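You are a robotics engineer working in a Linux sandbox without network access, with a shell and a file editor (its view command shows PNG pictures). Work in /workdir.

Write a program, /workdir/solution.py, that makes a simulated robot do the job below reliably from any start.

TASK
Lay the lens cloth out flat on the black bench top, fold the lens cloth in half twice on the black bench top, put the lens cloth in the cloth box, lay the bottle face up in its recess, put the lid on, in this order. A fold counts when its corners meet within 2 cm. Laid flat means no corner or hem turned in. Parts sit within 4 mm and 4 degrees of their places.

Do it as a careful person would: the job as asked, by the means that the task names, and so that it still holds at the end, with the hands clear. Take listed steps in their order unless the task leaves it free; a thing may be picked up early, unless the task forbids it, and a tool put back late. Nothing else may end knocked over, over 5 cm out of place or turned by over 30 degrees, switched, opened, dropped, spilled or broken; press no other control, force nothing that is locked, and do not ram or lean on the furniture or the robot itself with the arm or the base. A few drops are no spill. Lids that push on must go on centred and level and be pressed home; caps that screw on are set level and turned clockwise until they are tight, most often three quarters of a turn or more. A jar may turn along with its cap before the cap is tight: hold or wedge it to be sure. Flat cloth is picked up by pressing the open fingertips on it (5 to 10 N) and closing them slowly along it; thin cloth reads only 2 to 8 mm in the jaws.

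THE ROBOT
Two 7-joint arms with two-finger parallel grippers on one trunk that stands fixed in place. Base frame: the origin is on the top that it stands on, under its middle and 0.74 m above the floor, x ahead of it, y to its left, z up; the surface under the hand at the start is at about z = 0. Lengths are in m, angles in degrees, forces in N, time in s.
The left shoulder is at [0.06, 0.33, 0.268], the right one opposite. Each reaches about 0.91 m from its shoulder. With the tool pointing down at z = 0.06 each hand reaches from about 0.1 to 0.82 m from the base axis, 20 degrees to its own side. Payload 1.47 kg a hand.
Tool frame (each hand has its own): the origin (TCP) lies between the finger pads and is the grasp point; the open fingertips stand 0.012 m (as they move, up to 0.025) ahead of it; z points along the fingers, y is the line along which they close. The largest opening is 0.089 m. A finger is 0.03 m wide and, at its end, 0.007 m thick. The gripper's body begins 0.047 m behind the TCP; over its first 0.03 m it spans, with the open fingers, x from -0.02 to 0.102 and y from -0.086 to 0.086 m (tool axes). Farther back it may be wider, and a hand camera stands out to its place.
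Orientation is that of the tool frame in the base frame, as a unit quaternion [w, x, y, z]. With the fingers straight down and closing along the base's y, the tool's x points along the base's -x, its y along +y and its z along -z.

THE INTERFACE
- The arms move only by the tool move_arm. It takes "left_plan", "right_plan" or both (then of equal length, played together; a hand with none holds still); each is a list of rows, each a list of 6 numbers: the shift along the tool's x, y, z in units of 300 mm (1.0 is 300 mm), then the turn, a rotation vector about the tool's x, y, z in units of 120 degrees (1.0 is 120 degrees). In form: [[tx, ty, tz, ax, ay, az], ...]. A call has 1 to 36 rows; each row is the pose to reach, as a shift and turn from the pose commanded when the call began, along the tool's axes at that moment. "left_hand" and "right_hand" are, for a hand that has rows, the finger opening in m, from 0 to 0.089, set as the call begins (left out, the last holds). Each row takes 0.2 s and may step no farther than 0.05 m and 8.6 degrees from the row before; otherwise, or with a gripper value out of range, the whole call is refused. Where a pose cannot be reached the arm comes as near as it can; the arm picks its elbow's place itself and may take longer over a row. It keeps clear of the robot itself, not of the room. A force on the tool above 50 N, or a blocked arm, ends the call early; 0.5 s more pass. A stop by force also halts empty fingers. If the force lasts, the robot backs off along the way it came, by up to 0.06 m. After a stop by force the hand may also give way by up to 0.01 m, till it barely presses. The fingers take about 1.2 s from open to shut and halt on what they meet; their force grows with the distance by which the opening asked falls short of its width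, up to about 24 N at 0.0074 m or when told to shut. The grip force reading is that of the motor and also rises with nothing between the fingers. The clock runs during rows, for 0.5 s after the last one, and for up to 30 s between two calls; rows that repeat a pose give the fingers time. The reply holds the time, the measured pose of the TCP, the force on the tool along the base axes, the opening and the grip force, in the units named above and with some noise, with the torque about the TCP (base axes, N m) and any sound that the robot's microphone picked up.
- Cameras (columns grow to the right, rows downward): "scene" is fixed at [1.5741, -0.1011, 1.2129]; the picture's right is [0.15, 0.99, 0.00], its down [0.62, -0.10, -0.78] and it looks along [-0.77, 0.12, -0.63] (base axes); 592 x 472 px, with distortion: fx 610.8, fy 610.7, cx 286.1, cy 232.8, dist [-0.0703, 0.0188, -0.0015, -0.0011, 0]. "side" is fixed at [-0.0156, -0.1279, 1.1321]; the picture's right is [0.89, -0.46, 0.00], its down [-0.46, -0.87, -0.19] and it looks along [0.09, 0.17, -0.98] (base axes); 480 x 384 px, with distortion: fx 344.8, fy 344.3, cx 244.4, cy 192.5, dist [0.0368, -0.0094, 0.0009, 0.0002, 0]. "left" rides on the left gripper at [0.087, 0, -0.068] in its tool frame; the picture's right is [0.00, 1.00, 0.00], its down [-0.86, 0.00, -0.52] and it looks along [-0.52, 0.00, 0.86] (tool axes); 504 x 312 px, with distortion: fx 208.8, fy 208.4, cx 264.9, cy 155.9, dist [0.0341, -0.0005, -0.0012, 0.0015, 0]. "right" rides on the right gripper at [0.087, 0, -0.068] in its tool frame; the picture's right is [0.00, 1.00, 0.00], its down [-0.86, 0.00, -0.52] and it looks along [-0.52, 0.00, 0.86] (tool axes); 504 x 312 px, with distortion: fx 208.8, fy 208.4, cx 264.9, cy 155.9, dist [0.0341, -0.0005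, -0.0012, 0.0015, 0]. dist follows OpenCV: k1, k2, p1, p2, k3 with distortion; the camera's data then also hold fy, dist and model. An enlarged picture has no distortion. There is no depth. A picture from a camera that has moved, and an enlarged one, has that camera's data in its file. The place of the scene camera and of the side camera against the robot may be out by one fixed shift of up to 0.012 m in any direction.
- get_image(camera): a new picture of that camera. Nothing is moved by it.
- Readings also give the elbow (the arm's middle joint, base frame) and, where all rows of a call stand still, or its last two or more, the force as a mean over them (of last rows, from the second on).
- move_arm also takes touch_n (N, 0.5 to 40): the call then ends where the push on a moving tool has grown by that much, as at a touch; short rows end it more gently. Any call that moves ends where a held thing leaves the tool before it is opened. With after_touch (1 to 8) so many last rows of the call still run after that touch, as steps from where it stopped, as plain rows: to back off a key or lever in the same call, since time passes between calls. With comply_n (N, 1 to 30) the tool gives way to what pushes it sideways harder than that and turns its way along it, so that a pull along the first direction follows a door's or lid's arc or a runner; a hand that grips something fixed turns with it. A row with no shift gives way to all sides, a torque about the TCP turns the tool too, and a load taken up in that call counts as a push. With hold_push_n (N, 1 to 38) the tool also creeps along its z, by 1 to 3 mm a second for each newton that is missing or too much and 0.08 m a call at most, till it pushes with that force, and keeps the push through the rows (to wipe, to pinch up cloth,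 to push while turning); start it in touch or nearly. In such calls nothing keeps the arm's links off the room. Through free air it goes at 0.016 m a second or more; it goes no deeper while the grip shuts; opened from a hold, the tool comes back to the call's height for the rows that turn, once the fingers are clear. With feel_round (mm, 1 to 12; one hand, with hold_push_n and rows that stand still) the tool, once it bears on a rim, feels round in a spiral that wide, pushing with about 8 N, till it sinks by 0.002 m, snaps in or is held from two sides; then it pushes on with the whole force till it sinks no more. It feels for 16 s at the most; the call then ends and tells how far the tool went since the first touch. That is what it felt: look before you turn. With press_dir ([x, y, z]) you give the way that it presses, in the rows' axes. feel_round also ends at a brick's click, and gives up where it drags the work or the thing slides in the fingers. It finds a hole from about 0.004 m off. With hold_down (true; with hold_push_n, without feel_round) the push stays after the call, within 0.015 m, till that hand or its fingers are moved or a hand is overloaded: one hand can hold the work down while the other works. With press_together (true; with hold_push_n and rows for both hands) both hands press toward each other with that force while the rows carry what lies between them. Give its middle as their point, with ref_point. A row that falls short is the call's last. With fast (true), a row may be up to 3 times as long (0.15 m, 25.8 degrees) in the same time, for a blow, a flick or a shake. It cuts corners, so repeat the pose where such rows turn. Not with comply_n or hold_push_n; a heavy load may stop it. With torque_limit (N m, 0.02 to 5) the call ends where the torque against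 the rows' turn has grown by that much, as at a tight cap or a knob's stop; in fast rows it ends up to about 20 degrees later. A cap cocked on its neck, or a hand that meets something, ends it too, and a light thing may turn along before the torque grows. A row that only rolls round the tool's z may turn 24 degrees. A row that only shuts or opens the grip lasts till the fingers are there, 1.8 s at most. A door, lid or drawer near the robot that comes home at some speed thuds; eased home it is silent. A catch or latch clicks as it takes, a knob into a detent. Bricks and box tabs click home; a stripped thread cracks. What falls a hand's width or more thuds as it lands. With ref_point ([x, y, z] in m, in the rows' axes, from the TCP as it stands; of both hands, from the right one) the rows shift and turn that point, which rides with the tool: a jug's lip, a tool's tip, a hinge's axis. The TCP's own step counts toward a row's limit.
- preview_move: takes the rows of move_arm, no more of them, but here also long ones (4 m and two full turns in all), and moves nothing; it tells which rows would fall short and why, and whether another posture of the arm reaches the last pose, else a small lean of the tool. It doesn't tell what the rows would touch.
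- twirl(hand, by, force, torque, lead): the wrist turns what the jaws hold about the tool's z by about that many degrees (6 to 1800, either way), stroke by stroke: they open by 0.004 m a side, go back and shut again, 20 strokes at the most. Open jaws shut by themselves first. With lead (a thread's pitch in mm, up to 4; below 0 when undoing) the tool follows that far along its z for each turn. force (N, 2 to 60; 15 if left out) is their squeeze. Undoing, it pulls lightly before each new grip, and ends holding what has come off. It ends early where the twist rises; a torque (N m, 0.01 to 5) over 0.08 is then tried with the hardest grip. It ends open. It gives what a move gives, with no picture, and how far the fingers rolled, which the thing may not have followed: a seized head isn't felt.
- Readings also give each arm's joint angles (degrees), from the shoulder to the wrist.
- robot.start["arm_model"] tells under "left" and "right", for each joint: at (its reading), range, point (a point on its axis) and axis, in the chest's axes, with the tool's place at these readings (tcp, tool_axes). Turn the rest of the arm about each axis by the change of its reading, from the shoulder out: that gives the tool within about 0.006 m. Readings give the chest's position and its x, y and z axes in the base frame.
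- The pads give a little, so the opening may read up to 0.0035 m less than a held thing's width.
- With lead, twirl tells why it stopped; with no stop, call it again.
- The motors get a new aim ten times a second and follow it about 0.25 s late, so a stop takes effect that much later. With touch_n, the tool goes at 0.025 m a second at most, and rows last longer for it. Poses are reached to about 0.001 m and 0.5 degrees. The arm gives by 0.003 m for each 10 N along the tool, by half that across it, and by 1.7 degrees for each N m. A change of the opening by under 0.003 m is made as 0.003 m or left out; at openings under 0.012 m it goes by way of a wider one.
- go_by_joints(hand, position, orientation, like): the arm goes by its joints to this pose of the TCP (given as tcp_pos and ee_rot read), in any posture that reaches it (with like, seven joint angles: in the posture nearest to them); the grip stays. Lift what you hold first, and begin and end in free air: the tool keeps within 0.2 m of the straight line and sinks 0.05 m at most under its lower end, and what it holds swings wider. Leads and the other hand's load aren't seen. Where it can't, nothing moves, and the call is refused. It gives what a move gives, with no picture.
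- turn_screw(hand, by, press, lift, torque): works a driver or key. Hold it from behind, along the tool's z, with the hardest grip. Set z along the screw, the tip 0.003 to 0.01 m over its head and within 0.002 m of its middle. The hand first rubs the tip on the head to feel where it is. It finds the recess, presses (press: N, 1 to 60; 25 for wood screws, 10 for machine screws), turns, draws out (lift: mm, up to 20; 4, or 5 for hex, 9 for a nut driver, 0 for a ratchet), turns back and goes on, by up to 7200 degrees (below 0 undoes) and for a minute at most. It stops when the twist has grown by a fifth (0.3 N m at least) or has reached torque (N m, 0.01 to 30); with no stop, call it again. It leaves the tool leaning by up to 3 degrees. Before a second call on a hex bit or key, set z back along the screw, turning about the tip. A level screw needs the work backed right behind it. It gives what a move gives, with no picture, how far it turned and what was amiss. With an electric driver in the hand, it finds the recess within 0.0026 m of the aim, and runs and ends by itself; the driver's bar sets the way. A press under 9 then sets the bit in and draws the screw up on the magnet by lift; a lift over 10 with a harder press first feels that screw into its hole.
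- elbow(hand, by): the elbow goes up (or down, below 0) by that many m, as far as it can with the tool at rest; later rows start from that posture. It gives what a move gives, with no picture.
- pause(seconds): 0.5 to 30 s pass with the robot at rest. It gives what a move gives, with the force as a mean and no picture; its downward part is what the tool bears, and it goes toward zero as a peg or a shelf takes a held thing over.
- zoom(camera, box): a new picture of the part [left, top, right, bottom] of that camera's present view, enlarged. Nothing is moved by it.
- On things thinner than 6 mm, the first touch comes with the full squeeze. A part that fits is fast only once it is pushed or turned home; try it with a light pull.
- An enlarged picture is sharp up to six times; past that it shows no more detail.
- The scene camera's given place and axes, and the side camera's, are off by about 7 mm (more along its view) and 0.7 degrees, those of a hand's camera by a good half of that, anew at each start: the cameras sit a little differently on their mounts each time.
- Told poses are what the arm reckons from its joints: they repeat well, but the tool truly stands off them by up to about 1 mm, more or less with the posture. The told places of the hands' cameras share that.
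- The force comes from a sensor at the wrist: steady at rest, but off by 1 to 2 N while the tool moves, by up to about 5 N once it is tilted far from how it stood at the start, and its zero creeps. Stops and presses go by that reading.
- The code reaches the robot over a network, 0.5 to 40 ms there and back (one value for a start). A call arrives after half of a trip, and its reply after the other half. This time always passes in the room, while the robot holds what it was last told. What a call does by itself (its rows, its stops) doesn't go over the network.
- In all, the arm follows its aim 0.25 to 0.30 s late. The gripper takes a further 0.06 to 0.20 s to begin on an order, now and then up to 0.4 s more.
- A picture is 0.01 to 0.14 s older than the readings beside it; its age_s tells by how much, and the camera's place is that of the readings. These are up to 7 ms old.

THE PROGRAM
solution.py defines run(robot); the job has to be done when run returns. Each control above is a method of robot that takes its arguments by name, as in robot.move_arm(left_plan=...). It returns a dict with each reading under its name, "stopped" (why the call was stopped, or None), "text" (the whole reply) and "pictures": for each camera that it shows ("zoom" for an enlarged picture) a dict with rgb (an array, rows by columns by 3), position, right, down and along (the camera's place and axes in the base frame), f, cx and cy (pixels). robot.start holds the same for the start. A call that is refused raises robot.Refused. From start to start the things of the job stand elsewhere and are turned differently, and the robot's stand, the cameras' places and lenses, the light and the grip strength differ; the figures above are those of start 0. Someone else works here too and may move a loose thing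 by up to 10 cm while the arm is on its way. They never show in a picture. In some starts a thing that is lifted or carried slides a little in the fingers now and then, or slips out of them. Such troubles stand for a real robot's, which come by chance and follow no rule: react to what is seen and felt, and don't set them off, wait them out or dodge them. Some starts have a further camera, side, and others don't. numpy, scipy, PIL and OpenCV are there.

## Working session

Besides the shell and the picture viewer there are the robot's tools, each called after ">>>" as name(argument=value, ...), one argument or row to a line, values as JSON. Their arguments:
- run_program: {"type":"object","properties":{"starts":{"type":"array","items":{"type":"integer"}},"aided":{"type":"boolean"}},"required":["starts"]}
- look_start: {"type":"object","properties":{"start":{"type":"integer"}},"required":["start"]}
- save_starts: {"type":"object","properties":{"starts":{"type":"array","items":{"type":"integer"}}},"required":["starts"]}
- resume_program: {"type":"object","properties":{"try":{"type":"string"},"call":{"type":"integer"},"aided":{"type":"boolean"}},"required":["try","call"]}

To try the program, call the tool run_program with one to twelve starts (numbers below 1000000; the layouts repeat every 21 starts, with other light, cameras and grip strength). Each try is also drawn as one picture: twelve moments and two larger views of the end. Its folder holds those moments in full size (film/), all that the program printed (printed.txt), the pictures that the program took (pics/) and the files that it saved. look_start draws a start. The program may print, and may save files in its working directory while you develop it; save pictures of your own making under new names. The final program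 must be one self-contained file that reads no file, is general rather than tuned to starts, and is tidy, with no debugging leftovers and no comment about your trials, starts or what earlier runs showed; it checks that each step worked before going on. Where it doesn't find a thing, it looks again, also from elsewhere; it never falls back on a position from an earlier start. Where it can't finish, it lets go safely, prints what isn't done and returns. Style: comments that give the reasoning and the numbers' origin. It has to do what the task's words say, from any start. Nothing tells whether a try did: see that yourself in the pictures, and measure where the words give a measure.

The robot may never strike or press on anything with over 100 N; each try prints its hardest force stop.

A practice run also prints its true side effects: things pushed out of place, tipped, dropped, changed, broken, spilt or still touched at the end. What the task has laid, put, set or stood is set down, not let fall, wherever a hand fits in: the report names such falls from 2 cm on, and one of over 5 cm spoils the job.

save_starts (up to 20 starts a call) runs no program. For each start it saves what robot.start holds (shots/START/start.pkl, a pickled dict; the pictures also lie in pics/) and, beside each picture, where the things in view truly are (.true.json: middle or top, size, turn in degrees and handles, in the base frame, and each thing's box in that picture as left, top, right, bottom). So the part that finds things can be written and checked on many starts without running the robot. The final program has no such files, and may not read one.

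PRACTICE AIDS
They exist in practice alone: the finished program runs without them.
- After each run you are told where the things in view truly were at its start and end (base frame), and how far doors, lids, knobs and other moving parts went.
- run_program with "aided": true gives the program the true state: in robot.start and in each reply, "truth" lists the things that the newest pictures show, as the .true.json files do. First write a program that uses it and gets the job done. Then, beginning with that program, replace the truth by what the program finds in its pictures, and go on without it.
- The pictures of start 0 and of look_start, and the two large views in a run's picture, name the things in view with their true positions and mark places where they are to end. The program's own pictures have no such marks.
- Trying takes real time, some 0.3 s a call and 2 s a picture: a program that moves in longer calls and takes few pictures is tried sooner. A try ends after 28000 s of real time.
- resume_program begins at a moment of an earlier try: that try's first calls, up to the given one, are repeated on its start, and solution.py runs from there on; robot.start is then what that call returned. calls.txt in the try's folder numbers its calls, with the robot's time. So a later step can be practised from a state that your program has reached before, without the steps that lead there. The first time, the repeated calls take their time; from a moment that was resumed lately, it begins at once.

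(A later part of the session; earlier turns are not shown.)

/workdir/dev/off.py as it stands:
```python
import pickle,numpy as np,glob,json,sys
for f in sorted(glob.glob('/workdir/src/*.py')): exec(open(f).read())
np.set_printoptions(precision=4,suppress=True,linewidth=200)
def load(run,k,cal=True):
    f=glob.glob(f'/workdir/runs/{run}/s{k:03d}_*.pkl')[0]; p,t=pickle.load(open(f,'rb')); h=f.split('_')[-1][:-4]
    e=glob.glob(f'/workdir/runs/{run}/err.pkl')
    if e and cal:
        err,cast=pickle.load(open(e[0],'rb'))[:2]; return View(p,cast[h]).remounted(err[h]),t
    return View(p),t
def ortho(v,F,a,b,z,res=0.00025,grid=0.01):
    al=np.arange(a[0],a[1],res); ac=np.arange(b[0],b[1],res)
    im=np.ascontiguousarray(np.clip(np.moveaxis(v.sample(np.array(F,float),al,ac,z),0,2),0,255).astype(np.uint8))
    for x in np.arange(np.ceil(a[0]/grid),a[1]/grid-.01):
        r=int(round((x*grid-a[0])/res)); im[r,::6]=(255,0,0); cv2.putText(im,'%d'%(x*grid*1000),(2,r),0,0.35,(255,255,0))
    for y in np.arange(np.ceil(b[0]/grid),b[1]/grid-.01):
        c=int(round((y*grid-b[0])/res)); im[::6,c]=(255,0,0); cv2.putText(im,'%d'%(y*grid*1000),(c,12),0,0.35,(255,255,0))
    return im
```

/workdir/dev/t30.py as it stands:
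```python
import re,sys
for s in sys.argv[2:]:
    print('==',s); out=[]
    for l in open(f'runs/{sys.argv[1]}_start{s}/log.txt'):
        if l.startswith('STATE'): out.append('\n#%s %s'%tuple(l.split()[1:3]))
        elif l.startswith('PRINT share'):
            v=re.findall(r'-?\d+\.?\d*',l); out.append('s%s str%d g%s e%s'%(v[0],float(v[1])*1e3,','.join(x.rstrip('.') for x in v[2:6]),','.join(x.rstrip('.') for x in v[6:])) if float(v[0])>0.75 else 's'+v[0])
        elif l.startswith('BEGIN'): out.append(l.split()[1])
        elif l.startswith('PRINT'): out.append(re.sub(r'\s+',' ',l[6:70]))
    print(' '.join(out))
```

```bash
cd /workdir && python3 dev/t30.py 063 77 72 | cut -c1-600 | head -70
```

```text
== 77
moving the lid: stopped in row 17 (right hand): the held thing l 
#59 0.19 s0.17 unfurl trail left 0.298  trail right 0.295  trail left 0.285  trail right 0.33  diagonal 0.28  
#157 0.45 s0.44 way -1 -1  spread 
#218 0.49 s0.50 way 1 0  spread looking for the cloth: the cloth is not in view  
#261 0.42 s0.02 unfurl taking the cloth: the cloth has moved  taking the cloth: the cloth has moved  laying the cloth flat: no tip of the cloth is in reach  looking for the cloth: the cloth is not in view  
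#274 0.42 s0.03 unfurl taking the cloth: stopped in row 5 (left hand): the force on the clearing the left hand: stopped (left hand): the force on the to clearing the left hand: stopped (left hand): the force on the to taking the cloth: stopped (left hand): the force on the tool pas clearing the left hand: stopped (left hand): the held thing left taking the cloth: the cloth has moved  taking the cloth: the cloth has moved  laying the cloth flat: no tip of the cloth is in reach  looking for the cloth: the cloth is not in view  
#300 0.42 s0.03 unfurl taking the cloth: stopped in row 6 (left hand): the force on the clearing the left hand: stopped in row 3 (left hand): the force  clearing the left hand: stopped in row 3 (left hand): the force  taking the cloth: stopped (left hand): the force on the tool pas clearing the left hand: stopped in row 3 (left hand): the force  clearing the left hand: stopped in row 3 (left hand): the force  taking the cloth: stopped (left hand): the force on the tool pas clearing the left hand: stopped in row 3 (left hand): the force  clearing the left hand: stopped in row 3 (left hand): the
#342 0.42 s0.03 unfurl taking the cloth: stopped in row 5 (left hand): the force on the clearing the left hand: stopped (left hand): the force on the to clearing the left hand: stopped (left hand): the force on the to taking the cloth: stopped (left hand): the force on the tool pas taking the cloth: the cloth has moved  taking the cloth: the cloth has moved  laying the cloth flat: no tip of the cloth is in reach  looking for the cloth: the cloth is not in view  
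#366 0.42 s0.02 unfurl taking the cloth: the cloth has moved  taking the cloth: the cloth has moved  laying the cloth flat: no tip of the cloth is in reach  looking for the cloth: the cloth is not in view  
#379 0.42 s0.02 unfurl taking the cloth: the cloth has moved  taking the cloth: the cloth has moved  laying the cloth flat: no tip of the cloth is in reach  looking for the cloth: the cloth is not in view  
#392 0.42 s0.03 unfurl taking the cloth: stopped in row 5 (left hand): the force on the clearing the left hand: stopped in row 3 (left hand): the force  clearing the left hand: stopped (left hand): the force on the to taking the cloth: stopped (left hand): the force on the tool pas taking the cloth: the cloth has moved  taking the cloth: the cloth has moved  laying the cloth flat: no tip of the cloth is in reach  looking for the cloth: the cloth is not in view  
#416 0.42 s0.03 unfurl taking the cloth: stopped in row 5 (left hand): the force on the clearing the left hand: stopped (left hand): the force on the to clearing the left hand: stopped (left hand): the force on the to taking the cloth: stopped (left hand): the held thing left the t taking the cloth: the cloth has moved  taking the cloth: the cloth has moved  clearing the left hand: stopped (left hand): the force on the to laying the cloth flat: no tip of the cloth is in reach  looking for the cloth: the cloth is not in view  
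#438 0.42 s0.03 unfurl taking the cloth: stopped in row 5 (left hand): the force on the clearing the left hand: stopped in row 3 (left hand): the force  taking the cloth: stopped (left hand): the force on the tool pas taking the cloth: the cloth has moved  taking the cloth: the cloth has moved  clearing the left hand: stopped (left hand): the force on the to laying the cloth flat: no tip of the cloth is in reach  looking for the cloth: the cloth is not in view  
#461 0.42 s0.03 unfurl taking the cloth: stopped in row 5 (left hand): the force on the taking the cloth: stopped in row 6 (left hand): the force on the taking the cloth: the cloth has moved  taking the cloth: the cloth has moved  laying the cloth flat: no tip of the cloth is in reach  looking for the cloth: the cloth is not in view  
#485 0.42 s0.03 unfurl taking the cloth: stopped in row 5 (left hand): the force on the clearing the left hand: stopped (left hand): the force on the to clearing the left hand: stopped (left hand): the force on the to taking the cloth: stopped (left hand): the held thing left the t taking the cloth: the cloth has moved  taking the cloth: the cloth has moved  laying the cloth flat: no tip of the cloth is in reach  looking for the cloth: the cloth is not in view  
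#506 0.42 s0.03 unfurl taking the cloth: stopped in row 5 (left hand): the force on the clearing the left hand: stopped (left hand): the force on the to clearing the left hand: stopped (left hand): the force on the to taking the cloth: stopped (left hand): the held thing left the t taking the cloth: stopped (left hand): the force on the tool pas taking the cloth: stopped (left hand): the force on the tool pas laying the cloth flat: no tip of the cloth is in reach  looking for the cloth: the cloth is not in view  
#525 0.42 s0.03 unfurl taking the cloth: stopped in row 5 (left hand): the force on the clearing the left hand: stopped (left hand): the force on the to clearing the left hand: stopped (left hand): the force on the to taking the cloth: stopped (left hand): the held thing left the t taking the cloth: the cloth has moved  taking the cloth: the cloth has moved  laying the cloth flat: no tip of the cloth is in reach  looking for the cloth: the cloth is not in view  
#546 0.42 s0.03 unfurl taking the cloth: stopped in row 6 (left hand): the force on the clearing the left hand: stopped (left hand): the force on the to clearing the left hand: stopped (left hand): the force on the to taking the cloth: stopped (left hand): the force on the tool pas clearing the left hand: stopped (left hand): the held thing left taking the cloth: stopped (left hand): the force on the tool pas laying the cloth flat: no tip of the cloth is in reach  looking for the cloth: the cloth is not in view  
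#564 0.42 s0.02 unfurl taking the cloth: the cloth has moved  taking the cloth: the cloth has moved  laying the cloth flat: no tip of the cloth is in reach  looking for the cloth: the cloth is not in view  
#577 0.42 s0.03 unfurl taking the cloth: stopped in row 5 (left hand): the force on the clearing the left hand: stopped in row 3 (left hand): the force  clearing the left hand: stopped in row 3 (left hand): the force  taking the cloth: stopped (left hand): the force on the tool pas taking the cloth: the cloth has moved  taking the cloth: the cloth has moved  clearing the left hand: stopped (left hand): the force on the to laying the cloth flat: no tip of the cloth is in reach  looking for the cloth: the cloth is not in view  
#601 0.42 s0.03 unfurl taking the cloth: stopped in row 6 (left hand): the force on the clearing the left hand: stopped (left hand): the force on the to clearing the left hand: stopped (left hand): the force on the to taking the cloth: stopped (left hand): the force on the tool pas taking the cloth: the cloth has moved  taking the cloth: the cloth has moved  laying the cloth flat: no tip of the cloth is in reach  looking for the cloth: the cloth is not in view  
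#622 0.42 s0.03 unfurl taking the cloth: stopped in row 5 (left hand): the force on the clearing the left hand: stopped (left hand): the force on the to clearing the left hand: stopped (left hand): the force on the to taking the cloth: stopped (left hand): the force on the tool pas taking the cloth: the cloth has moved  taking the cloth: the cloth has moved  laying the cloth flat: no tip of the cloth is in reach  looking for the cloth: the cloth is not in view  
#647 0.42 s0.03 unfurl taking the cloth: stopped in row 5 (left hand): the force on the clearing the left hand: stopped (left hand): the force on the to clearing the left hand: stopped (left hand): the force on the to taking the cloth: stopped (left hand): the held thing left the t taking the cloth: the cloth has moved  taking the cloth: the cloth has moved  laying the cloth flat: no tip of the cloth is in reach  looking for the cloth: the cloth is not in view  
#670 0.42 s0.03 unfurl taking the cloth: stopped in row 6 (left hand): the force on the clearing the left hand: stopped (left hand): the force on the to taking the cloth: the cloth has moved  taking the cloth: stopped in row 6 (left hand): the force on the taking the cloth: stopped (left hand): the force on the tool pas laying the cloth flat: no tip of the cloth is in reach  looking for the cloth: the cloth is not in view  
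#693 0.42 s0.03 unfurl taking the cloth: stopped in row 7 (left hand): the force on the clearing the left hand: stopped (left hand): the force on the to clearing the left hand: stopped (left hand): the force on the to taking the cloth: stopped (left hand): the held thing left the t taking the cloth: the cloth has moved  taking the cloth: the cloth has moved  laying the cloth flat: no tip of the cloth is in reach  looking for the cloth: the cloth is not in view  
#714 0.42 s0.03 unfurl taking the cloth: stopped in row 6 (left hand): the force on the clearing the left hand: stopped (left hand): the force on the to clearing the left hand: stopped (left hand): the held thing left taking the cloth: stopped (left hand): the force on the tool pas taking the cloth: stopped (left hand): the force on the tool pas laying the cloth flat: no tip of the cloth is in reach  looking for the cloth: the cloth is not in view  
#731 0.42 s0.03 unfurl taking the cloth: stopped in row 5 (left hand): the force on the clearing the left hand: stopped (left hand): the force on the to clearing the left hand: stopped (left hand): the force on the to taking the cloth: stopped (left hand): the held thing left the t taking the cloth: the cloth has moved  taking the cloth: the cloth has moved  laying the cloth flat: no tip of the cloth is in reach  looking for the cloth: the cloth is not in view  
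#752 0.42 s0.03 unfurl taking the cloth: stopped in row 5 (left hand): the force on the clearing the left hand: stopped in row 3 (left hand): the force  clearing the left hand: stopped in row 3 (left hand): the force  taking the cloth: stopped (left hand): the force on the tool pas taking the cloth: the cloth has moved  taking the cloth: the cloth has moved  laying the cloth flat: no tip of the cloth is in reach  looking for the cloth: the cloth is not in view  
#775 0.42 s0.03 unfurl taking the cloth: stopped in row 5 (left hand): the force on the clearing the left hand: stopped (left hand): the force on the to clearing the left hand: stopped (left hand): the force on the to taking the cloth: stopped (left hand): the held thing left the t taking the cloth: the cloth has moved  taking the cloth: the cloth has moved  laying the cloth flat: no tip of the cloth is in reach  looking for the cloth: the cloth is not in view  
#796 0.42 s0.03 unfurl taking the cloth: stopped in row 5 (left hand): the force on the clearing the left hand: stopped (left hand): the force on the to clearing the left hand: stopped (left hand): the force on the to taking the cloth: stopped (left hand): the held thing left the t taking the cloth: the cloth has moved  taking the cloth: the cloth has moved  laying the cloth flat: no tip of the cloth is in reach  looking for the cloth: the cloth is not in view  
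#818 0.42 s0.03 unfurl taking the cloth: stopped in row 5 (left hand): the force on the clearing the left hand: stopped (left hand): the force on the to taking the cloth: stopped in row 5 (left hand): the force on the taking the cloth: the cloth has moved  taking the cloth: the cloth has moved  laying the cloth flat: no tip of the cloth is in reach  looking for the cloth: the cloth is not in view  
#843 0.42 s0.03 unfurl taking the cloth: stopped in row 5 (left hand): the force on the clearing the left hand: stopped (left hand): the force on the to clearing the left hand: stopped (left hand): the force on the to taking the cloth: stopped (left hand): the force on the tool pas taking the cloth: the cloth has moved  taking the cloth: the cloth has moved  laying the cloth flat: no tip of the cloth is in reach  looking for the cloth: the cloth is not in view  
#868 0.42 s0.03 unfurl taking the cloth: stopped in row 5 (left hand): the force on the clearing the left hand: stopped (left hand): the force on the to taking the cloth: stopped in row 6 (left hand): the force on the taking the cloth: stopped (left hand): the force on the tool pas taking the cloth: stopped (left hand): the force on the tool pas laying the cloth flat: no tip of the cloth is in reach  looking for the cloth: the cloth is not in view  
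#891 0.42 s0.03 unfurl taking the cloth: stopped in row 6 (left hand): the force on the clearing the left hand: stopped (left hand): the force on the to clearing the left hand: stopped (left hand): the force on the to taking the cloth: stopped (left hand): the held thing left the t taking the cloth: the cloth has moved  taking the cloth: the cloth has moved  laying the cloth flat: no tip of the cloth is in reach  looking for the cloth: the cloth is not in view  
#912 0.42 s0.03 unfurl taking the cloth: stopped in row 5 (left hand): the force on the clearing the left hand: stopped (left hand): the force on the to clearing the left hand: stopped (left hand): the force on the to taking the cloth: stopped (left hand): the force on the tool pas taking the cloth: the cloth has moved  taking the cloth: the cloth has moved  laying the cloth flat: no tip of the cloth is in reach  looking for the cloth: the cloth is not in view  
#935 0.42 s0.03 unfurl taking the cloth: stopped in row 7 (left hand): the force on the clearing the left hand: stopped (left hand): the force on the to clearing the left hand: stopped (left hand): the force on the to taking the cloth: stopped (left hand): the held thing left the t taking the cloth: the cloth has moved  taking the cloth: the cloth has moved  laying the cloth flat: no tip of the cloth is in reach  looking for the cloth: the cloth is not in view  
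#960 0.42 s0.02 unfurl taking the cloth: the cloth has moved  taking the cloth: the cloth has moved  laying the cloth flat: no tip of the cloth is in reach  looking for the cloth: the cloth is not in view  
#973 0.42 s0.03 unfurl taking the cloth: stopped in row 6 (left hand): the force on the clearing the left hand: stopped (left hand): the force on the to clearing the left hand: stopped (left hand): the force on the to taking the cloth: stopped (left hand): the force on the tool pas clearing the left hand: stopped (left hand): the held thing left taking the cloth: stopped (left hand): the force on the tool pas laying the cloth flat: no tip of the cloth is in reach  looking for the cloth: the cloth is not in view  
#991 0.42 s0.03 unfurl taking the cloth: stopped in row 6 (left hand): the force on the clearing the left hand: stopped (left hand): the force on the to clearing the left hand: stopped (left hand): the force on the to taking the cloth: stopped (left hand): the held thing left the t taking the cloth: the cloth has moved  taking the cloth: the cloth has moved  laying the cloth flat: no tip of the cloth is in reach  looking for the cloth: the cloth is not in view  
#1012 0.42 s0.03 unfurl taking the cloth: stopped in row 5 (left hand): the force on the clearing the left hand: stopped (left hand): the force on the to clearing the left hand: stopped (left hand): the force on the to taking the cloth: stopped (left hand): the held thing left the t taking the cloth: the cloth has moved 
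== 72

#46 0.18 s0.18 unfurl trail left 0.277  trail right 0.382  diagonal 0.3  
#104 0.64 s0.64 way 1 -1  spread 
#139 0.87 s0.84 str4 g5,3,51,45 e1,-1,-2,1 draw 
#150 1.0 s1.00 str6 g8,7,4,1 e5,-1,2,-3 tend corner [0.499 0.14 ] 8 2  corner [0.179 0.131] 4 0  corner [ 0.192 -0.183] 4 0  corner [ 0.509 -0.172] 6 10  knead 
#169 1.0 s1.00 str6 g5,3,3,10 e-1,-6,3,4 draw 
#179 1.0 s1.01 str5 g8,7,4,1 e6,0,0,-2 tend corner [0.494 0.138] 9 3  corner [0.173 0.129] 4 0  corner [ 0.187 -0.186] 3 0  corner [ 0.503 -0.175] 3 4  first_fold 
#208 0.51 TRUE miss 0.008  fold [ 0.344 -0.06 0.448] 0.0055 [8. 2. 1. 1.] [3. 2. 8. 4.]  second_fold clamp left 0.0027  clamp right 0.0027  end [ 0.498 -0.057 2.523 0.16 ]  
#247 0.27 TRUE miss 0.008  fold [ 0.419 -0.055 91.528] 0.0038 [3. 2. 4. 6.] [4. 5. 8. 6.]  stow clamp left 0.0045  TRUE miss 0.009  fold [ 0.35 0.286 84.226] 0.0106 [2. 4. 4. 7.] [ 1. 2. 8. folding the cloth: the fold is not neat  
#284 0.24 s0.24 unfurl trail left 0.117  laying the cloth flat: the right hand has no room at [0.34 0.22] 
#309 0.2 s0.19 unfurl trail left 0.115  laying the cloth flat: the right hand has no room at [0.4 0.23] 
#334 0.18 s0.18 unfurl trail left 0.159  laying the cloth flat: the right hand has no room at [0.27 0.23] 
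#359 0.25 s0.25 unfurl trail left 0.206  trail right 0.395  diagonal 0.35  
#424 0.46 s0.45 unfurl trail left 0.363  trail right 0.397  diagonal 0.33  
#488 0.53 s0.52 unfurl trail left 0.368  trail right 0.369  diagonal 0.31  
#548 0.58 s0.58 way 1 -1  spread 
#584 0.87 s0.85 str13 g19,3,48,43 e0,-1,-4,2 draw 
#595 0.98 s1.00 str12 g1,19,3,7 e6,-2,2,-5 tend corner [0.5 0.138] 2 7  corner [0.179 0.13 ] 24 12  knead 
#610 0.97 s0.99 str17 g3,22,3,9 e1,-5,-0,0 tend corner [0.487 0.151] 4 8  corner [0.171 0.137] 26 18  knead 
#625 0.97 s0.99 str14 g2,19,3,9 e2,-2,-2,-0 tend corner [0.48 0.157] 3 8  corner [0.163 0.15 ] 27 13  corner [ 0.172 -0.163] 3 0  corner [ 0.485 -0.158] 17 20  knead 
#645 0.98 s1.00 str14 g20,3,4,2 e-2,-1,1,1 tend corner [0.172 0.142] 27 13  corner [ 0.181 -0.171] 3 0  corner [ 0.495 -0.167] 10 13  knead 
#663 0.98 s1.00 str14 g2,20,3,5 e0,-1,-0,1 tend corner [0.496 0.141] 3 8  corner [0.181 0.134] 25 15  corner [ 0.189 -0.179] 2 0  corner [ 0.504 -0.175] 11 13  knead 
#682 0.97 s1.00 str14 g2,20,3,3 e1,-2,-1,1 draw 
#692 1.0 s1.00 str14 g3,3,1,21 e2,-3,5,-3 tend corner [ 0.179 -0.18 ] 3 0  corner [ 0.496 -0.18 ] 8 13  corner [0.493 0.131] 2 7  corner [0.174 0.132] 26 15  way 1 1  spread 
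#739 0.84 s0.81 str2 g3,4,48,67 e-1,-1,2,1 draw 
#750 0.99 s1.01 str7 g5,2,11,4 e4,-1,4,1 draw 
#760 0.99 s1.01 str7 g5,3,9,4 e4,-2,3,2 tend corner [ 0.158 -0.167] 11 10  knead 
#773 0.99 s1.00 str9 g12,3,10,4 e3,2,1,2 tend corner [ 0.152 -0.172] 18 9  tease laying the cloth flat: the left hand fell short of its goal  clearing the left hand: the left hand fell short of its goal  clearing the left hand: the left hand fell short of its goal  looking for the cloth: the left hand fell short of its goal  looking for the cloth: the left hand fell short of its goal  looking for the cloth: the left hand fell short of its goal  looking for the cloth: the left hand fell short of its goal  looking for the cloth: the left hand fell short of its goal  laying the cloth flat: the cl
```

```bash
cd /workdir && awk '/^\[#218 /,/^\[#259 /' runs/063_start77/log.txt | cut -c1-220 | grep -v "^   !!" | head -150
```

```text
[#218 345s real 803] zoom {'camera': 'right', 'box': [140, 0, 389, 246]}
   cloth [[0.284, 0.159, 0.001], [0.427, 0.046, 0.018], [0.36, -0.195, 0.001], [0.4, -0.13, 0.001]] 0.49 top 0.025
STATE 218 0.49
PRINT share 0.50 stray 0.077 [ 29.  32. 137. 115.] [  68.   65. -291.   36.]
[#219 348s real 807] go_by_joints {}
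     right [ 0.42  -0.45   0.26   0.    -0.115  0.115] F [0.3, -0.1, -0.4] w 0.0887 0.0 j [-15, -18, -2, 130, 0, 68, -17]
PRINT way 1 0
BEGIN spread 219
[#220 350s real 809] go_by_joints {}
     left [  0.268   0.145   0.138 -24.198  -6.001  -6.104] F [0.3, -0.1, 0.5] w 0.0299 0.1 j [39, -31, 8, 161, -5, 50, 25]
[#221 352s real 810] move_arm {'left_plan': 1, 'left_hand': 0.089}
     left [  0.268   0.145   0.138 -24.198  -5.977  -5.992] F [0.1, -0.2, 0.5] w 0.0884 0.2 j [39, -32, 8, 161, -5, 50, 25]
[#222 352s real 811] zoom {'camera': 'left', 'box': [179, 37, 349, 207]}
   cloth [[0.284, 0.159, 0.001], [0.427, 0.046, 0.018], [0.36, -0.195, 0.001], [0.4, -0.13, 0.001]] 0.49 top 0.025
[#223 354s real 812] move_arm {'left_plan': 4, 'left_hand': 0.04}
     left [  0.278   0.144   0.04  -24.958  -0.025  -0.112] F [-0.1, -0.3, 0.3] w 0.0403 0.2 j [39, -10, 1, 165, 0, 24, 15]
[#224 355s real 815] move_arm {'left_plan': 1, 'touch_n': 4}
     left [  0.278   0.143   0.026 -24.958  -0.112   0.025] F [-0.2, 0.3, 2.8] w 0.0403 0.0 j [39, -6, 1, 166, 0, 20, 15]
[#225 356s real 818] move_arm {'left_plan': 3, 'hold_push_n': 8, 'left_hand': 0.04}
     left [  0.279   0.143   0.025 -24.958   0.074   0.336] F [-2.0, -0.4, 7.9] w 0.0409 1.1 j [39, -6, 1, 166, 1, 20, 14]
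[#226 357s real 820] move_arm {'left_plan': 1, 'hold_push_n': 8, 'left_hand': 0.03}
     left [  0.279   0.141   0.026 -24.958   0.037   0.696] F [0.4, -1.3, 7.0] w 0.0299 0.8 j [39, -6, 0, 166, 1, 20, 13]
[#227 358s real 823] move_arm {'left_plan': 1, 'hold_push_n': 8, 'left_hand': 0.014}
     left [  0.279   0.141   0.027 -24.71   -0.014   0.472] F [-0.1, -1.9, 6.7] w 0.0128 0.3 j [39, -6, 1, 166, 1, 20, 14]
[#228 364s real 841] move_arm {'left_plan': 1, 'hold_push_n': 8, 'left_hand': 0.0}
     left [  0.279   0.142   0.026 -24.598  -0.014   0.472] F [0.4, -1.0, 5.8] w 0.0023 6.3 j [39, -6, 1, 166, 1, 20, 14]
[#229 365s real 845] move_arm {'left_plan': 1, 'left_hand': 0.009}
     left [  0.278   0.142   0.027 -24.598   0.098   0.448] F [0.1, 0.1, 1.5] w 0.0087 0.0 j [39, -7, 1, 166, 1, 20, 14]
[#230 366s real 849] move_arm {'left_plan': 1, 'left_hand': 0.0}
     left [  0.279   0.142   0.026 -24.598   0.098   0.448] F [0.1, -0.6, 2.2] w 0.002 27.8 j [39, -6, 1, 166, 1, 20, 14]
[#231 367s real 851] move_arm {'left_plan': 1}
     left [  0.277   0.143   0.046 -24.598   0.224  -0.049] F [-0.1, -0.2, 0.2] w 0.002 28.0 j [39, -12, 1, 165, 1, 26, 15]
[#232 369s real 857] go_by_joints {}
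     right [  0.386  -0.177   0.118  64.577  -5.963 -17.928] F [0.4, -0.2, 0.1] w 0.0887 0.1 j [35, -17, -16, 158, 21, 28, -63]
[#233 369s real 858] zoom {'camera': 'right', 'box': [174, 32, 354, 213]}
   cloth [[0.277, 0.143, 0.021], [0.431, 0.058, 0.017], [0.348, -0.184, 0.001], [0.398, -0.116, 0.001]] 0.48 top 0.033
[#234 371s real 864] move_arm {'right_plan': 5, 'right_hand': 0.04}
     right [ 0.384 -0.11   0.039 63.598 -0.134 -0.218] F [0.3, -0.2, -0.4] w 0.04 0.1 j [34, 6, 0, 145, 0, 27, -29]
[#235 372s real 870] move_arm {'right_plan': 1, 'touch_n': 4}
     right [ 0.385 -0.109  0.027 63.598 -0.134 -0.218] F [0.7, -0.2, 1.1] w 0.0403 0.1 j [34, 9, 0, 145, 0, 25, -29]
[#236 373s real 874] move_arm {'right_plan': 3, 'hold_push_n': 8, 'right_hand': 0.04}
     right [ 0.386 -0.109  0.026 63.598  0.023 -0.255] F [-0.8, -0.9, 7.1] w 0.0409 1.5 j [34, 9, 0, 145, 0, 25, -29]
[#237 374s real 877] move_arm {'right_plan': 1, 'hold_push_n': 8, 'right_hand': 0.03}
     right [ 0.385 -0.108  0.027 63.5    0.083 -0.353] F [-2.0, 0.4, 8.7] w 0.0304 1.7 j [34, 9, 0, 145, 0, 25, -30]
[#238 376s real 881] move_arm {'right_plan': 1, 'hold_push_n': 8, 'right_hand': 0.014}
     right [ 0.385 -0.108  0.028 63.343  0.023 -0.255] F [-1.0, 1.6, 6.3] w 0.0139 0.7 j [34, 9, 0, 145, 0, 25, -29]
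[#239 381s real 895] move_arm {'right_plan': 1, 'hold_push_n': 8, 'right_hand': 0.0}
     right [ 0.386 -0.108  0.027 63.695 -0.111 -0.473] F [-1.5, 1.5, 7.7] w 0.0029 12.2 j [34, 9, 0, 145, 0, 25, -30]
[#240 382s real 897] move_arm {'right_plan': 1}
     right [ 0.384 -0.11   0.045 63.756  0.024 -0.255] F [-0.4, 1.3, -0.4] w 0.0029 12.0 j [34, 5, 0, 145, 0, 28, -29]
[#241 385s real 906] move_arm {'left_plan': 9, 'right_plan': 9}
     left [  0.398   0.115   0.345 -44.667   2.424  -0.129] F [-0.2, -0.3, -0.2] w 0.002 28.3 j [37, -13, -5, 111, 0, 84, -11]
     right [ 0.398 -0.113  0.345 44.922  2.592  0.328] F [0.4, -0.2, -0.5] w 0.0029 11.7 j [30, -12, 1, 110, 1, 84, -13]
[#242 386s real 909] move_arm {'left_plan': 3, 'right_plan': 3}
     left [  0.398   0.115   0.344 -44.667   2.424  -0.129] F [-0.3, -0.3, 0.1] w 0.002 27.8 j [37, -13, -5, 111, 0, 84, -11]
     right [ 0.397 -0.115  0.345 45.539  2.168  0.164] F [0.4, -0.3, -0.5] w 0.0029 11.7 j [30, -13, 1, 111, 1, 83, -13]
[#243 387s real 912] move_arm {'left_plan': 3, 'right_plan': 3}
     left [  0.397   0.119   0.345 -44.667   2.424  -0.129] F [0.2, -0.1, 0.0] w 0.002 27.9 j [37, -13, -5, 111, 0, 84, -12]
     right [ 0.398 -0.12   0.346 45.434  2.346 -0.261] F [0.4, -0.1, -0.7] w 0.0029 11.7 j [30, -14, 0, 111, 1, 83, -14]
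[#244 389s real 917] move_arm {'left_plan': 3, 'right_plan': 3}
     left [  0.398   0.125   0.344 -45.072   2.284   0.418] F [-0.1, 0.0, 0.2] w 0.002 27.8 j [37, -14, -5, 112, 0, 83, -13]
     right [ 0.397 -0.126  0.344 45.434  2.697  0.384] F [0.3, 0.0, -0.8] w 0.0029 11.1 j [30, -14, 0, 112, 1, 84, -15]
[#245 390s real 921] move_arm {'left_plan': 3, 'right_plan': 3}
     left [  0.398   0.131   0.345 -44.561   2.469  -0.021] F [-0.2, -0.2, -0.1] w 0.002 28.2 j [36, -14, -6, 112, 0, 84, -13]
     right [ 0.397 -0.13   0.345 45.434  2.24  -0.305] F [0.5, -0.3, -0.4] w 0.0029 11.8 j [29, -15, 0, 113, 1, 84, -15]
[#246 391s real 925] move_arm {'left_plan': 3, 'right_plan': 3}
     left [  0.398   0.135   0.345 -44.561   2.469  -0.021] F [-0.3, -0.5, 0.1] w 0.002 28.2 j [36, -15, -6, 113, 0, 84, -13]
     right [ 0.398 -0.135  0.345 45.434  2.39  -0.366] F [0.4, -0.2, -0.6] w 0.0029 11.5 j [29, -15, 0, 113, 1, 84, -16]
[#247 392s real 928] move_arm {'left_plan': 3, 'right_plan': 3}
     left [  0.397   0.139   0.345 -44.816   2.407   0.124] F [-0.4, -3.3, 0.2] w 0.002 27.5 j [36, -16, -6, 113, 0, 84, -14]
     right [ 0.397 -0.139  0.345 45.69   2.575  0.089] F [0.3, 2.7, -0.7] w 0.0029 11.6 j [29, -15, 0, 113, 1, 84, -16]
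[#248 396s real 938] move_arm {'left_plan': 14, 'right_plan': 14}
     left [  0.173   0.136   0.335 -44.834  41.98   -0.582] F [0.0, -0.4, 0.0] w 0.002 27.2 j [41, -24, -6, 126, 21, 112, -6]
     right [ 0.172 -0.135  0.334 45.221 41.879  0.047] F [-0.6, 0.6, -1.6] w 0.0029 11.7 j [34, -24, -1, 127, 23, 112, -9]
[#249 400s real 951] move_arm {'left_plan': 17, 'right_plan': 17}
     left [  0.541   0.135   0.029 -44.561   0.024   0.362] F [-0.1, -1.1, 0.3] w 0.002 27.5 j [31, 27, -10, 117, 8, 36, -28]
     right [ 0.543 -0.138  0.03  45.284  0.167  0.194] F [0.2, 0.4, -0.7] w 0.0029 11.7 j [24, 26, -2, 116, 1, 36, -24]
[#250 401s real 955] move_arm {'left_plan': 1, 'right_plan': 1, 'left_hand': 0.04, 'right_hand': 0.04}
     left [  0.541   0.135   0.029 -44.561  -0.082   0.405] F [-0.3, 0.0, 0.5] w 0.04 0.1 j [31, 26, -10, 117, 8, 36, -28]
     right [ 0.543 -0.138  0.03  45.284  0.062  0.15 ] F [0.2, -0.4, -0.3] w 0.0397 0.1 j [24, 26, -2, 116, 1, 36, -24]
[#251 402s real 958] move_arm {'left_plan': 1, 'right_plan': 1, 'fast': True}
     left [  0.542   0.135   0.12  -44.561  -0.082   0.405] F [0.1, 0.4, 0.4] w 0.04 0.1 j [32, 17, -11, 114, 4, 48, -26]
     right [ 0.542 -0.137  0.118 45.284  0.062  0.15 ] F [0.3, -0.6, -0.4] w 0.0397 0.0 j [24, 16, -2, 114, 0, 48, -24]
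[#252 405s real 962] go_by_joints {}
     left [ 0.42   0.449  0.26   0.    -0.     0.115] F [-0.1, -0.3, 0.3] w 0.04 0.0 j [-15, -18, -2, 130, 0, 68, -17]
[#253 408s real 966] go_by_joints {}
     right [  0.317   0.      0.349   0.    -17.945  -0.115] F [0.7, -0.6, 0.1] w 0.0397 0.1 j [44, -20, 12, 120, -11, 69, 60]
[#254 410s real 967] move_arm {'right_plan': 1, 'right_hand': 0.089}
     right [  0.317   0.      0.348   0.    -17.945  -0.115] F [0.7, -0.6, 0.1] w 0.0887 0.2 j [44, -20, 12, 120, -11, 69, 60]
[#255 410s real 967] zoom {'camera': 'right', 'box': [140, 0, 389, 247]}
   cloth [[0.507, -0.2, -0.739], [0.631, -0.194, -0.739], [0.693, 0.074, -0.731], [0.616, -0.031, -0.708]] 0.42 top -0.679
PRINT looking for the cloth: the cloth is not in view
[#256 412s real 969] go_by_joints {}
     right [ 0.42  -0.45   0.26   0.115 -0.114 -0.115] F [0.4, -0.5, -0.6] w 0.0887 0.3 j [-15, -18, -2, 130, 0, 68, -17]
[#257 414s real 972] go_by_joints {}
     left [ 0.391  0.359  0.372  0.    -0.     0.115] F [-0.5, 0.0, 0.5] w 0.04 0.1 j [-4, -27, 0, 119, 0, 88, -5]
[#258 416s real 973] move_arm {'left_plan': 1, 'left_hand': 0.089}
     left [ 0.391  0.36   0.372  0.    -0.     0.115] F [-0.3, 0.0, 0.3] w 0.0887 0.1 j [-4, -27, 0, 119, 0, 88, -5]
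[#259 416s real 974] zoom {'camera': 'left', 'box': [149, 6, 380, 238]}
```

```bash
cd /workdir && awk '/^\[#773 /,/^\[#790 /' runs/063_start72/log.txt | cut -c1-420 | head -90; cat dev/crop.py dev/near.py
```

```text
[#773 1368s real 2948] zoom {'camera': 'right', 'box': [140, 0, 389, 247]}
   cloth [[0.18, 0.142, 0.001], [0.484, 0.102, 0.019], [0.465, -0.197, 0.007], [0.166, -0.162, 0.011]] 0.99 top 0.019
STATE 773 0.99
PRINT share 1.00 stray 0.009 [12.  3. 10.  4.] [3. 2. 1. 2.]
BEGIN tend 773
[#774 1370s real 2951] go_by_joints {}
     right [  0.12   -0.14    0.12  -49.761 -12.087  11.946] F [-0.5, 0.3, 0.1] w 0.0885 0.1 j [61, -44, 27, 169, 5, 61, 126]
[#775 1370s real 2951] zoom {'camera': 'right', 'box': [184, 42, 344, 202]}
   cloth [[0.18, 0.142, 0.001], [0.484, 0.102, 0.019], [0.465, -0.197, 0.007], [0.166, -0.162, 0.011]] 0.99 top 0.019
PRINT corner [ 0.152 -0.172] 18 9
[#776 1374s real 2956] go_by_joints {}
     right [ 0.419 -0.451  0.26  -0.229  0.229  0.114] F [-0.5, 0.5, -0.2] w 0.0885 0.0 j [-15, -18, -2, 130, -1, 68, -17]
BEGIN tease 776
[#777 1377s real 2960] go_by_joints {}
     left [  0.163  -0.161   0.12  -50.158  -0.104   0.049] F [-0.1, 0.2, -1.0] w 0.0696 0.1 j [75, 13, 2, 118, -1, 47, 28]
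[#778 1379s real 2963] move_arm {'left_plan': 6, 'left_hand': 0.0}
     left [  0.164  -0.162   0.046 -49.646   0.256   0.008] F [-0.2, 0.0, -0.9] w 0.0 22.4 j [75, 22, 3, 120, -1, 37, 29]
[#779 1380s real 2966] move_arm {'left_plan': 1, 'touch_n': 2}
     left [  0.164  -0.161   0.03  -50.055  -0.104   0.048] F [-0.4, 0.1, -1.2] w 0.0 22.4 j [75, 23, 2, 121, -2, 34, 29]
[#780 1382s real 2970] move_arm {'left_plan': 7, 'touch_n': 2}
     left [  0.163  -0.163   0.027 -50.055  -0.104   0.048] F [-0.4, 0.3, -0.1] w 0.0 23.1 j [75, 24, 2, 121, -2, 34, 29]
   !! ["stopped in row 6 (left hand): the force on the tool changed by as much as was asked; the commanded pose now lies on the row's line, as far along as the tool got"]
[#781 1383s real 2973] move_arm {'left_plan': 2, 'hold_push_n': 4, 'left_hand': 0.0}
     left [  0.164  -0.162   0.026 -50.055  -0.159   0.201] F [-1.2, 0.6, 4.4] w 0.0 22.4 j [75, 24, 2, 121, -2, 34, 29]
[#782 1384s real 2977] move_arm {'left_plan': 3, 'hold_push_n': 4}
     left [  0.151  -0.173   0.026 -50.055  -0.256  -0.007] F [0.6, 0.8, 3.7] w 0.0 22.5 j [76, 25, 3, 119, -2, 35, 31]
[#783 1385s real 2979] move_arm {'left_plan': 3}
     left [  0.15   -0.172   0.072 -50.055  -0.208   0.097] F [-0.1, 0.3, -1.0] w 0.0 22.6 j [76, 20, 3, 118, -2, 41, 31]
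   !! ['left hand out of reach, approached as far as the arm can: row 2 (row 2: the arm would meet the other arm; short by 0.014 m and 0.0 degrees)']
[#784 1386s real 2981] move_arm {'left_plan': 1, 'left_hand': 0.03}
     left [  0.15   -0.172   0.072 -50.055  -0.104   0.048] F [-0.1, 0.3, -1.1] w 0.03 0.1 j [76, 20, 3, 118, -2, 41, 31]
[#785 1387s real 2983] move_arm {'left_plan': 4}
     left [  0.15   -0.172   0.072 -50.055  -0.104   0.048] F [-0.2, 0.2, -1.2] w 0.03 0.2 j [76, 20, 3, 118, -2, 41, 31]
   !! ['left hand out of reach, approached as far as the arm can: row 1 (row 1: the arm would meet the other arm; short by 0.015 m and 0.0 degrees)']
PRINT laying the cloth flat: the left hand fell short of its goal
[#786 1388s real 2984] move_arm {'left_plan': 4}
     left [  0.15   -0.172   0.072 -50.055  -0.104   0.048] F [-0.2, 0.2, -1.1] w 0.03 0.0 j [76, 20, 3, 118, -2, 41, 31]
   !! ['left hand out of reach, approached as far as the arm can: row 1 (row 1: the arm would meet the other arm; short by 0.015 m and 0.0 degrees)']
PRINT clearing the left hand: the left hand fell short of its goal
[#787 1388s real 2985] move_arm {'left_plan': 4}
     left [  0.15   -0.172   0.072 -50.055  -0.104   0.048] F [-0.1, 0.2, -1.1] w 0.03 0.0 j [76, 20, 3, 118, -2, 41, 31]
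   !! ['left hand out of reach, approached as far as the arm can: row 1 (row 1: the arm would meet the other arm; short by 0.015 m and 0.0 degrees)']
PRINT clearing the left hand: the left hand fell short of its goal
[#788 1389s real 2986] move_arm {'left_plan': 1, 'fast': True}
     left [  0.15   -0.172   0.072 -50.055  -0.104   0.048] F [-0.1, 0.3, -1.0] w 0.03 0.1 j [76, 20, 3, 118, -2, 41, 31]
   !! ['left hand out of reach, approached as far as the arm can: row 1 (row 1: the arm would meet the other arm; short by 0.028 m and 0.0 degrees)']
PRINT looking for the cloth: the left hand fell short of its goal
[#789 1390s real 2987] move_arm {'left_plan': 1, 'fast': True}
     left [  0.15   -0.172   0.072 -50.055  -0.104   0.048] F [-0.1, 0.3, -1.1] w 0.03 0.1 j [76, 20, 3, 118, -2, 41, 31]
   !! ['left hand out of reach, approached as far as the arm can: row 1 (row 1: the arm would meet the other arm; short by 0.028 m and 0.0 degrees)']
[#790 1391s real 2988] move_arm {'left_plan': 1, 'fast': True}
exec(open('/workdir/dev/off.py').read())
ims=[]
for a in sys.argv[1:]:
    run,k=a.split(':'); v,t=load(run,int(k)); o=Outline(v); c=np.array(t['lens cloth']['own_corners'])
    al=np.arange(0.56,0.14,-0.001)+0; ac=np.arange(0.21,-0.21,-0.001)
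    im=np.ascontiguousarray(np.clip(np.moveaxis(v.sample(np.array([0,o.middle[1],0.]),al,ac,0.002),0,2),0,255).astype(np.uint8))
    g=im.astype(float); m=np.median(g[is_yellow(*np.moveaxis(g,2,0))],axis=0); y=is_yellow(*np.moveaxis(g,2,0)); im[y]=np.clip(m+(g[y]-m)*3,0,255)
    for x in c: cv2.circle(im,(int((0.21-x[1]+o.middle[1])*1000),int((0.56-x[0])*1000)),2,(255,0,0),-1); cv2.putText(im,'%d'%(x[2]*1000),(int((0.21-x[1]+o.middle[1])*1000)+5,int((0.56-x[0])*1000)),0,0.4,(255,255,255))
    cv2.putText(im,a[4:],(2,12),0,0.45,(255,0,0)); ims.append(cv2.resize(im,(380,380)))
while len(ims)%4: ims.append(ims[0]*0)
cv2.imwrite('/tmp/a.png',np.vstack([np.hstack(ims[i:i+4]) for i in range(0,len(ims),4)])[:,:,::-1])
exec(open('/workdir/dev/off.py').read())
# close-ups: run:call -> raw zoom pictures with the true corners
ims=[]
for a in sys.argv[1:]:
    run,k=a.split(':'); im=cv2.imread(glob.glob(f'runs/{run}/s{int(k):03d}_*.png')[0]); v,t=load(run,int(k))
    c=np.array(t['lens cloth']['own_corners']); im=cv2.resize(im,(380,380))
    cv2.putText(im,a[4:]+' z'+str((c[:,2]*1e3).round().astype(int).tolist()),(2,14),0,0.45,(0,0,255)); ims.append(im)
while len(ims)%4: ims.append(ims[0]*0)
cv2.imwrite('/tmp/a.png',np.vstack([np.hstack(ims[i:i+4]) for i in range(0,len(ims),4)]))
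```

```bash
cd /workdir && grep -H "^CLOSE" runs/063_start*/log.txt | sed 's/runs\/063_start//; s/\/log.txt:CLOSE//' | tr '\n' ';'; python3 dev/near.py $(for s in 69 70 71 68; do grep "^CLOSE" runs/063_start$s/log.txt | head -3 | awk -v s=$s '{print "063_start" s ":" $2}'; echo 063_start$s:$(grep "^BEGIN first_fold" runs/063_start$s/log.txt | head -1 | awk '{print $3}'); done)
```

```text
66 315;66 317;66 354;66 411;67 459;67 461;67 498;67 960;67 962;68 513;68 515;68 552;69 225;69 227;69 264;70 187;70 189;70 226;71 420;71 422;71 459;72 210;72 212;72 249;73 325;73 327;73 364;73 790;73 792;73 829;75 408;75 410;75 839;75 841;75 878;76 205;76 207;76 244;
```

View /tmp/a.png

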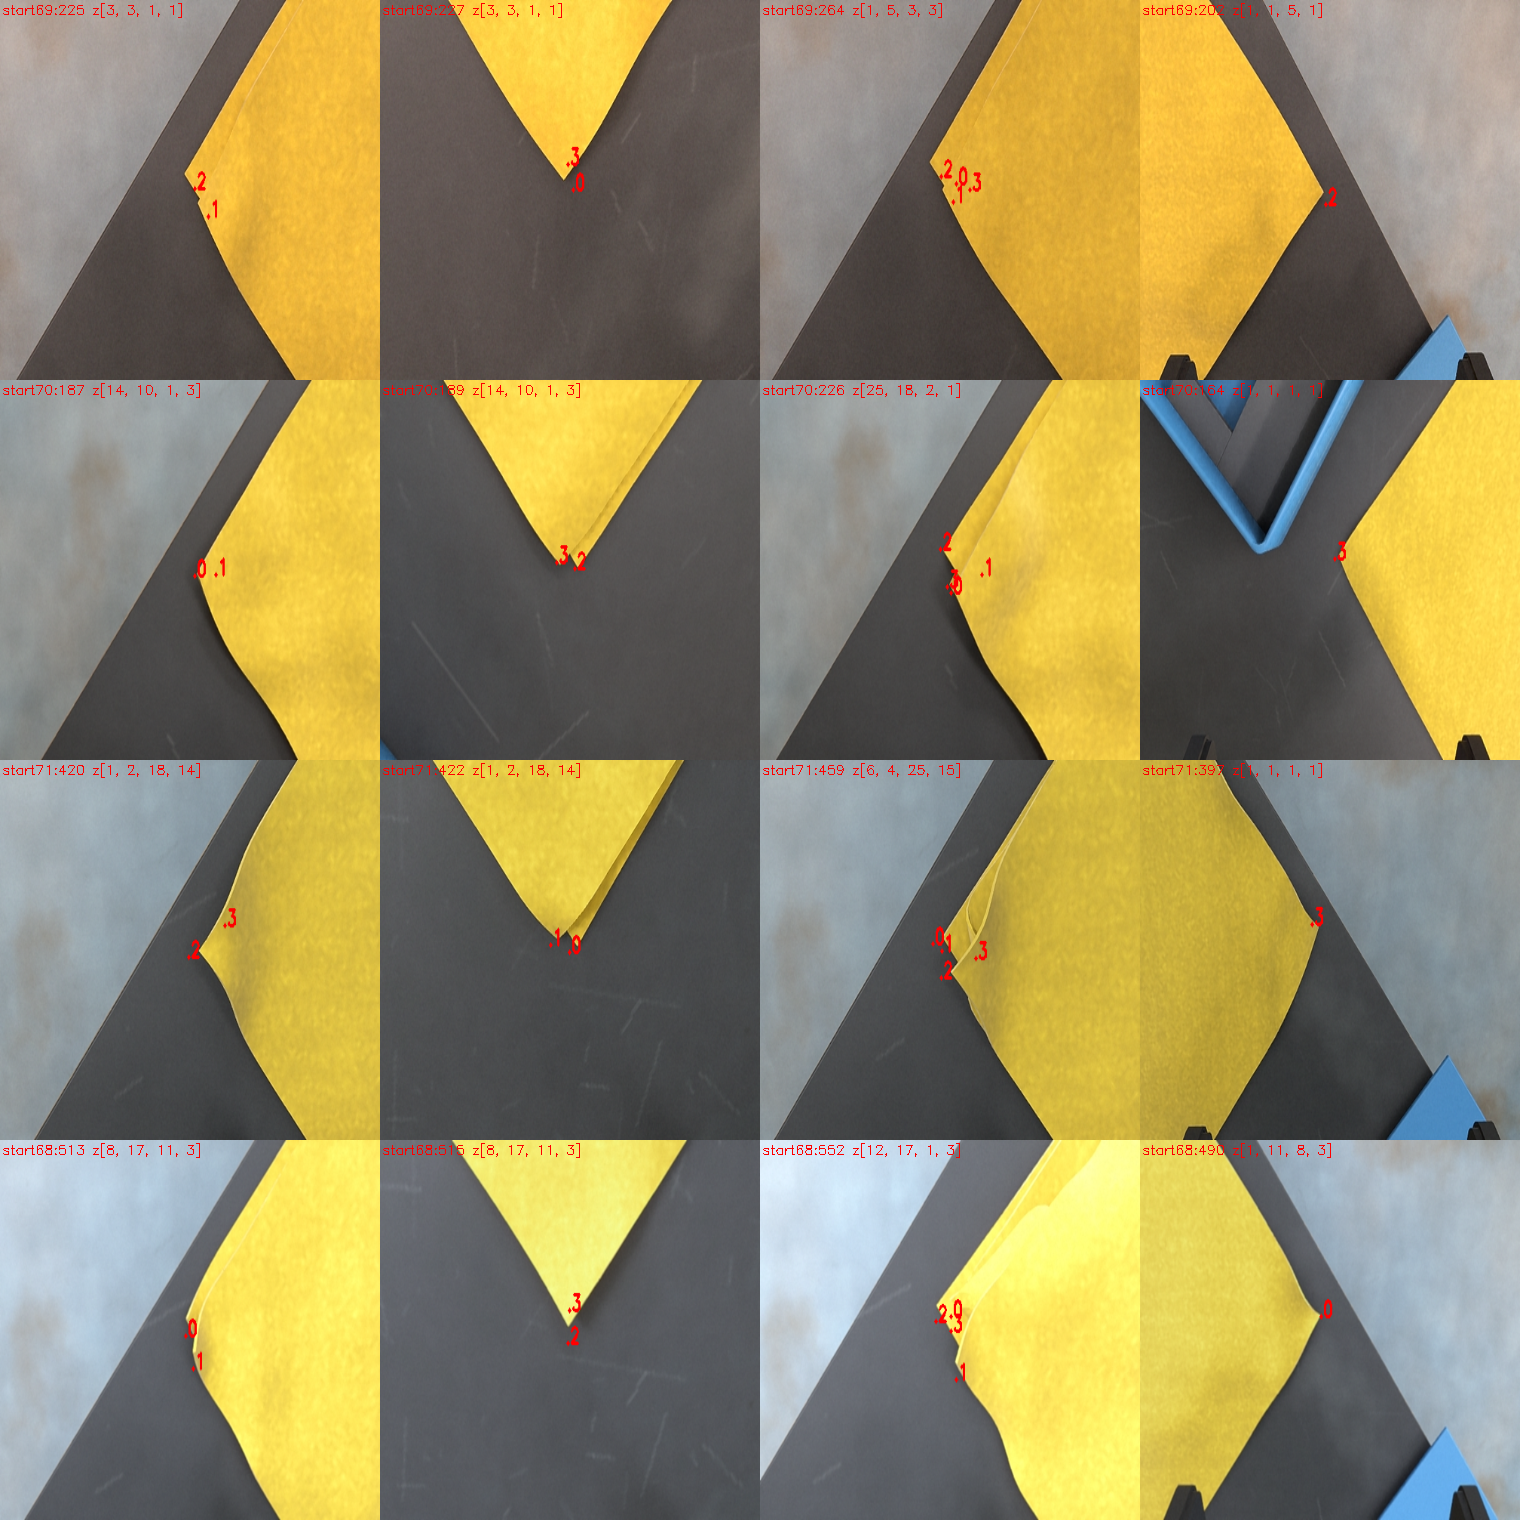

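```bash
cd /workdir && ls -t dev | tr '\n' ' '; echo; ls runs | tr '\n' ' ' | sed 's/_start/:/g' | cut -c1-3000; grep -l -i -E "iron|knead|pause" dev/*.py
```

```text
full.py t42.py t11.py t37.py fake.py t41.py t40.py near.py t39.py devlog.py t38.py t36.py t35.py t34.py c5.py t33.py t32.py t31.py t30.py t15.py ed.py t29.py t28.py t27.py t26.py c4.py crop.py t25.py c3.py c2.py c1.py t24.py t23.py t22.py t21.py t18.py t20.py old_fold.py t19.py g1.py r3.py r2.py t17.py r1.py t16.py t14.py tc.sh f3.py t12.py f4.py t13.py f2.py lib9.py lib7.py lib8.py f1.py exp5.py t10.py t9.py t8.py t7.py t6.py t5.py t4.py exp6.py lib6.py t3.py t2.py lg.sh off.py exp4.py exp2.py common.py exp3.py t1.py exp.py vis0.py k2.py kin.py base2.py base1.py base0.py mont.py 
003:0 004:0 005:19 006:0 006:19 006:3 007:1 007:14 007:19 007:2 007:5 007:8 008:1 008:14 008:19 008:2 008:20 008:3 008:5 008:7 009:1 009:14 009:19 009:2 009:20 009:5 010:1 010:14 010:19 010:2 010:20 010:5 011:5 012:5 013:1 013:14 013:19 013:2 013:5 013:8 014:1 014:14 014:19 014:2 014:5 014:8 015:0 015:1 015:14 015:19 015:2 015:5 016:5 017:0 017:1 017:14 017:19 017:2 017:5 018:1 018:14 018:19 018:2 018:20 018:5 019:1 019:14 019:19 019:2 019:20 019:5 020:5 021:0 021:10 021:2 021:5 022:0 022:10 022:17 022:2 023:1 023:19 023:2 023:20 023:3 023:5 024:1 024:13 024:2 024:20 024:3 024:5 025:2 026:2 027:2 028:2 029:0 029:13 029:16 029:18 029:3 029:6 030:18 031:18 032:18 033:18 034:18 035:18 036:18 037:2 038:2 039:2 040:2 041:2 042:2 043:2 044:2 045:2 046:2 047:2 048:2 049:2 050:2 051:13 052:21 052:23 052:24 052:25 052:26 052:30 052:34 052:39 053:21 054:21 055:21 056:2 057:2 058:2 059:2 060:42 060:43 060:44 060:45 060:46 060:47 060:48 060:49 060:50 060:51 060:52 060:53 061:21 062:54 062:55 062:56 062:57 062:58 062:59 062:60 062:61 062:62 062:63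 062:64 062:65 063:66 063:67 063:68 063:69 063:70 063:71 063:72 063:73 063:74 063:75 063:76 063:77 
dev/c1.py
dev/c5.py
dev/exp3.py
dev/f2.py
dev/full.py
dev/g1.py
dev/lib7.py
dev/t37.py
```

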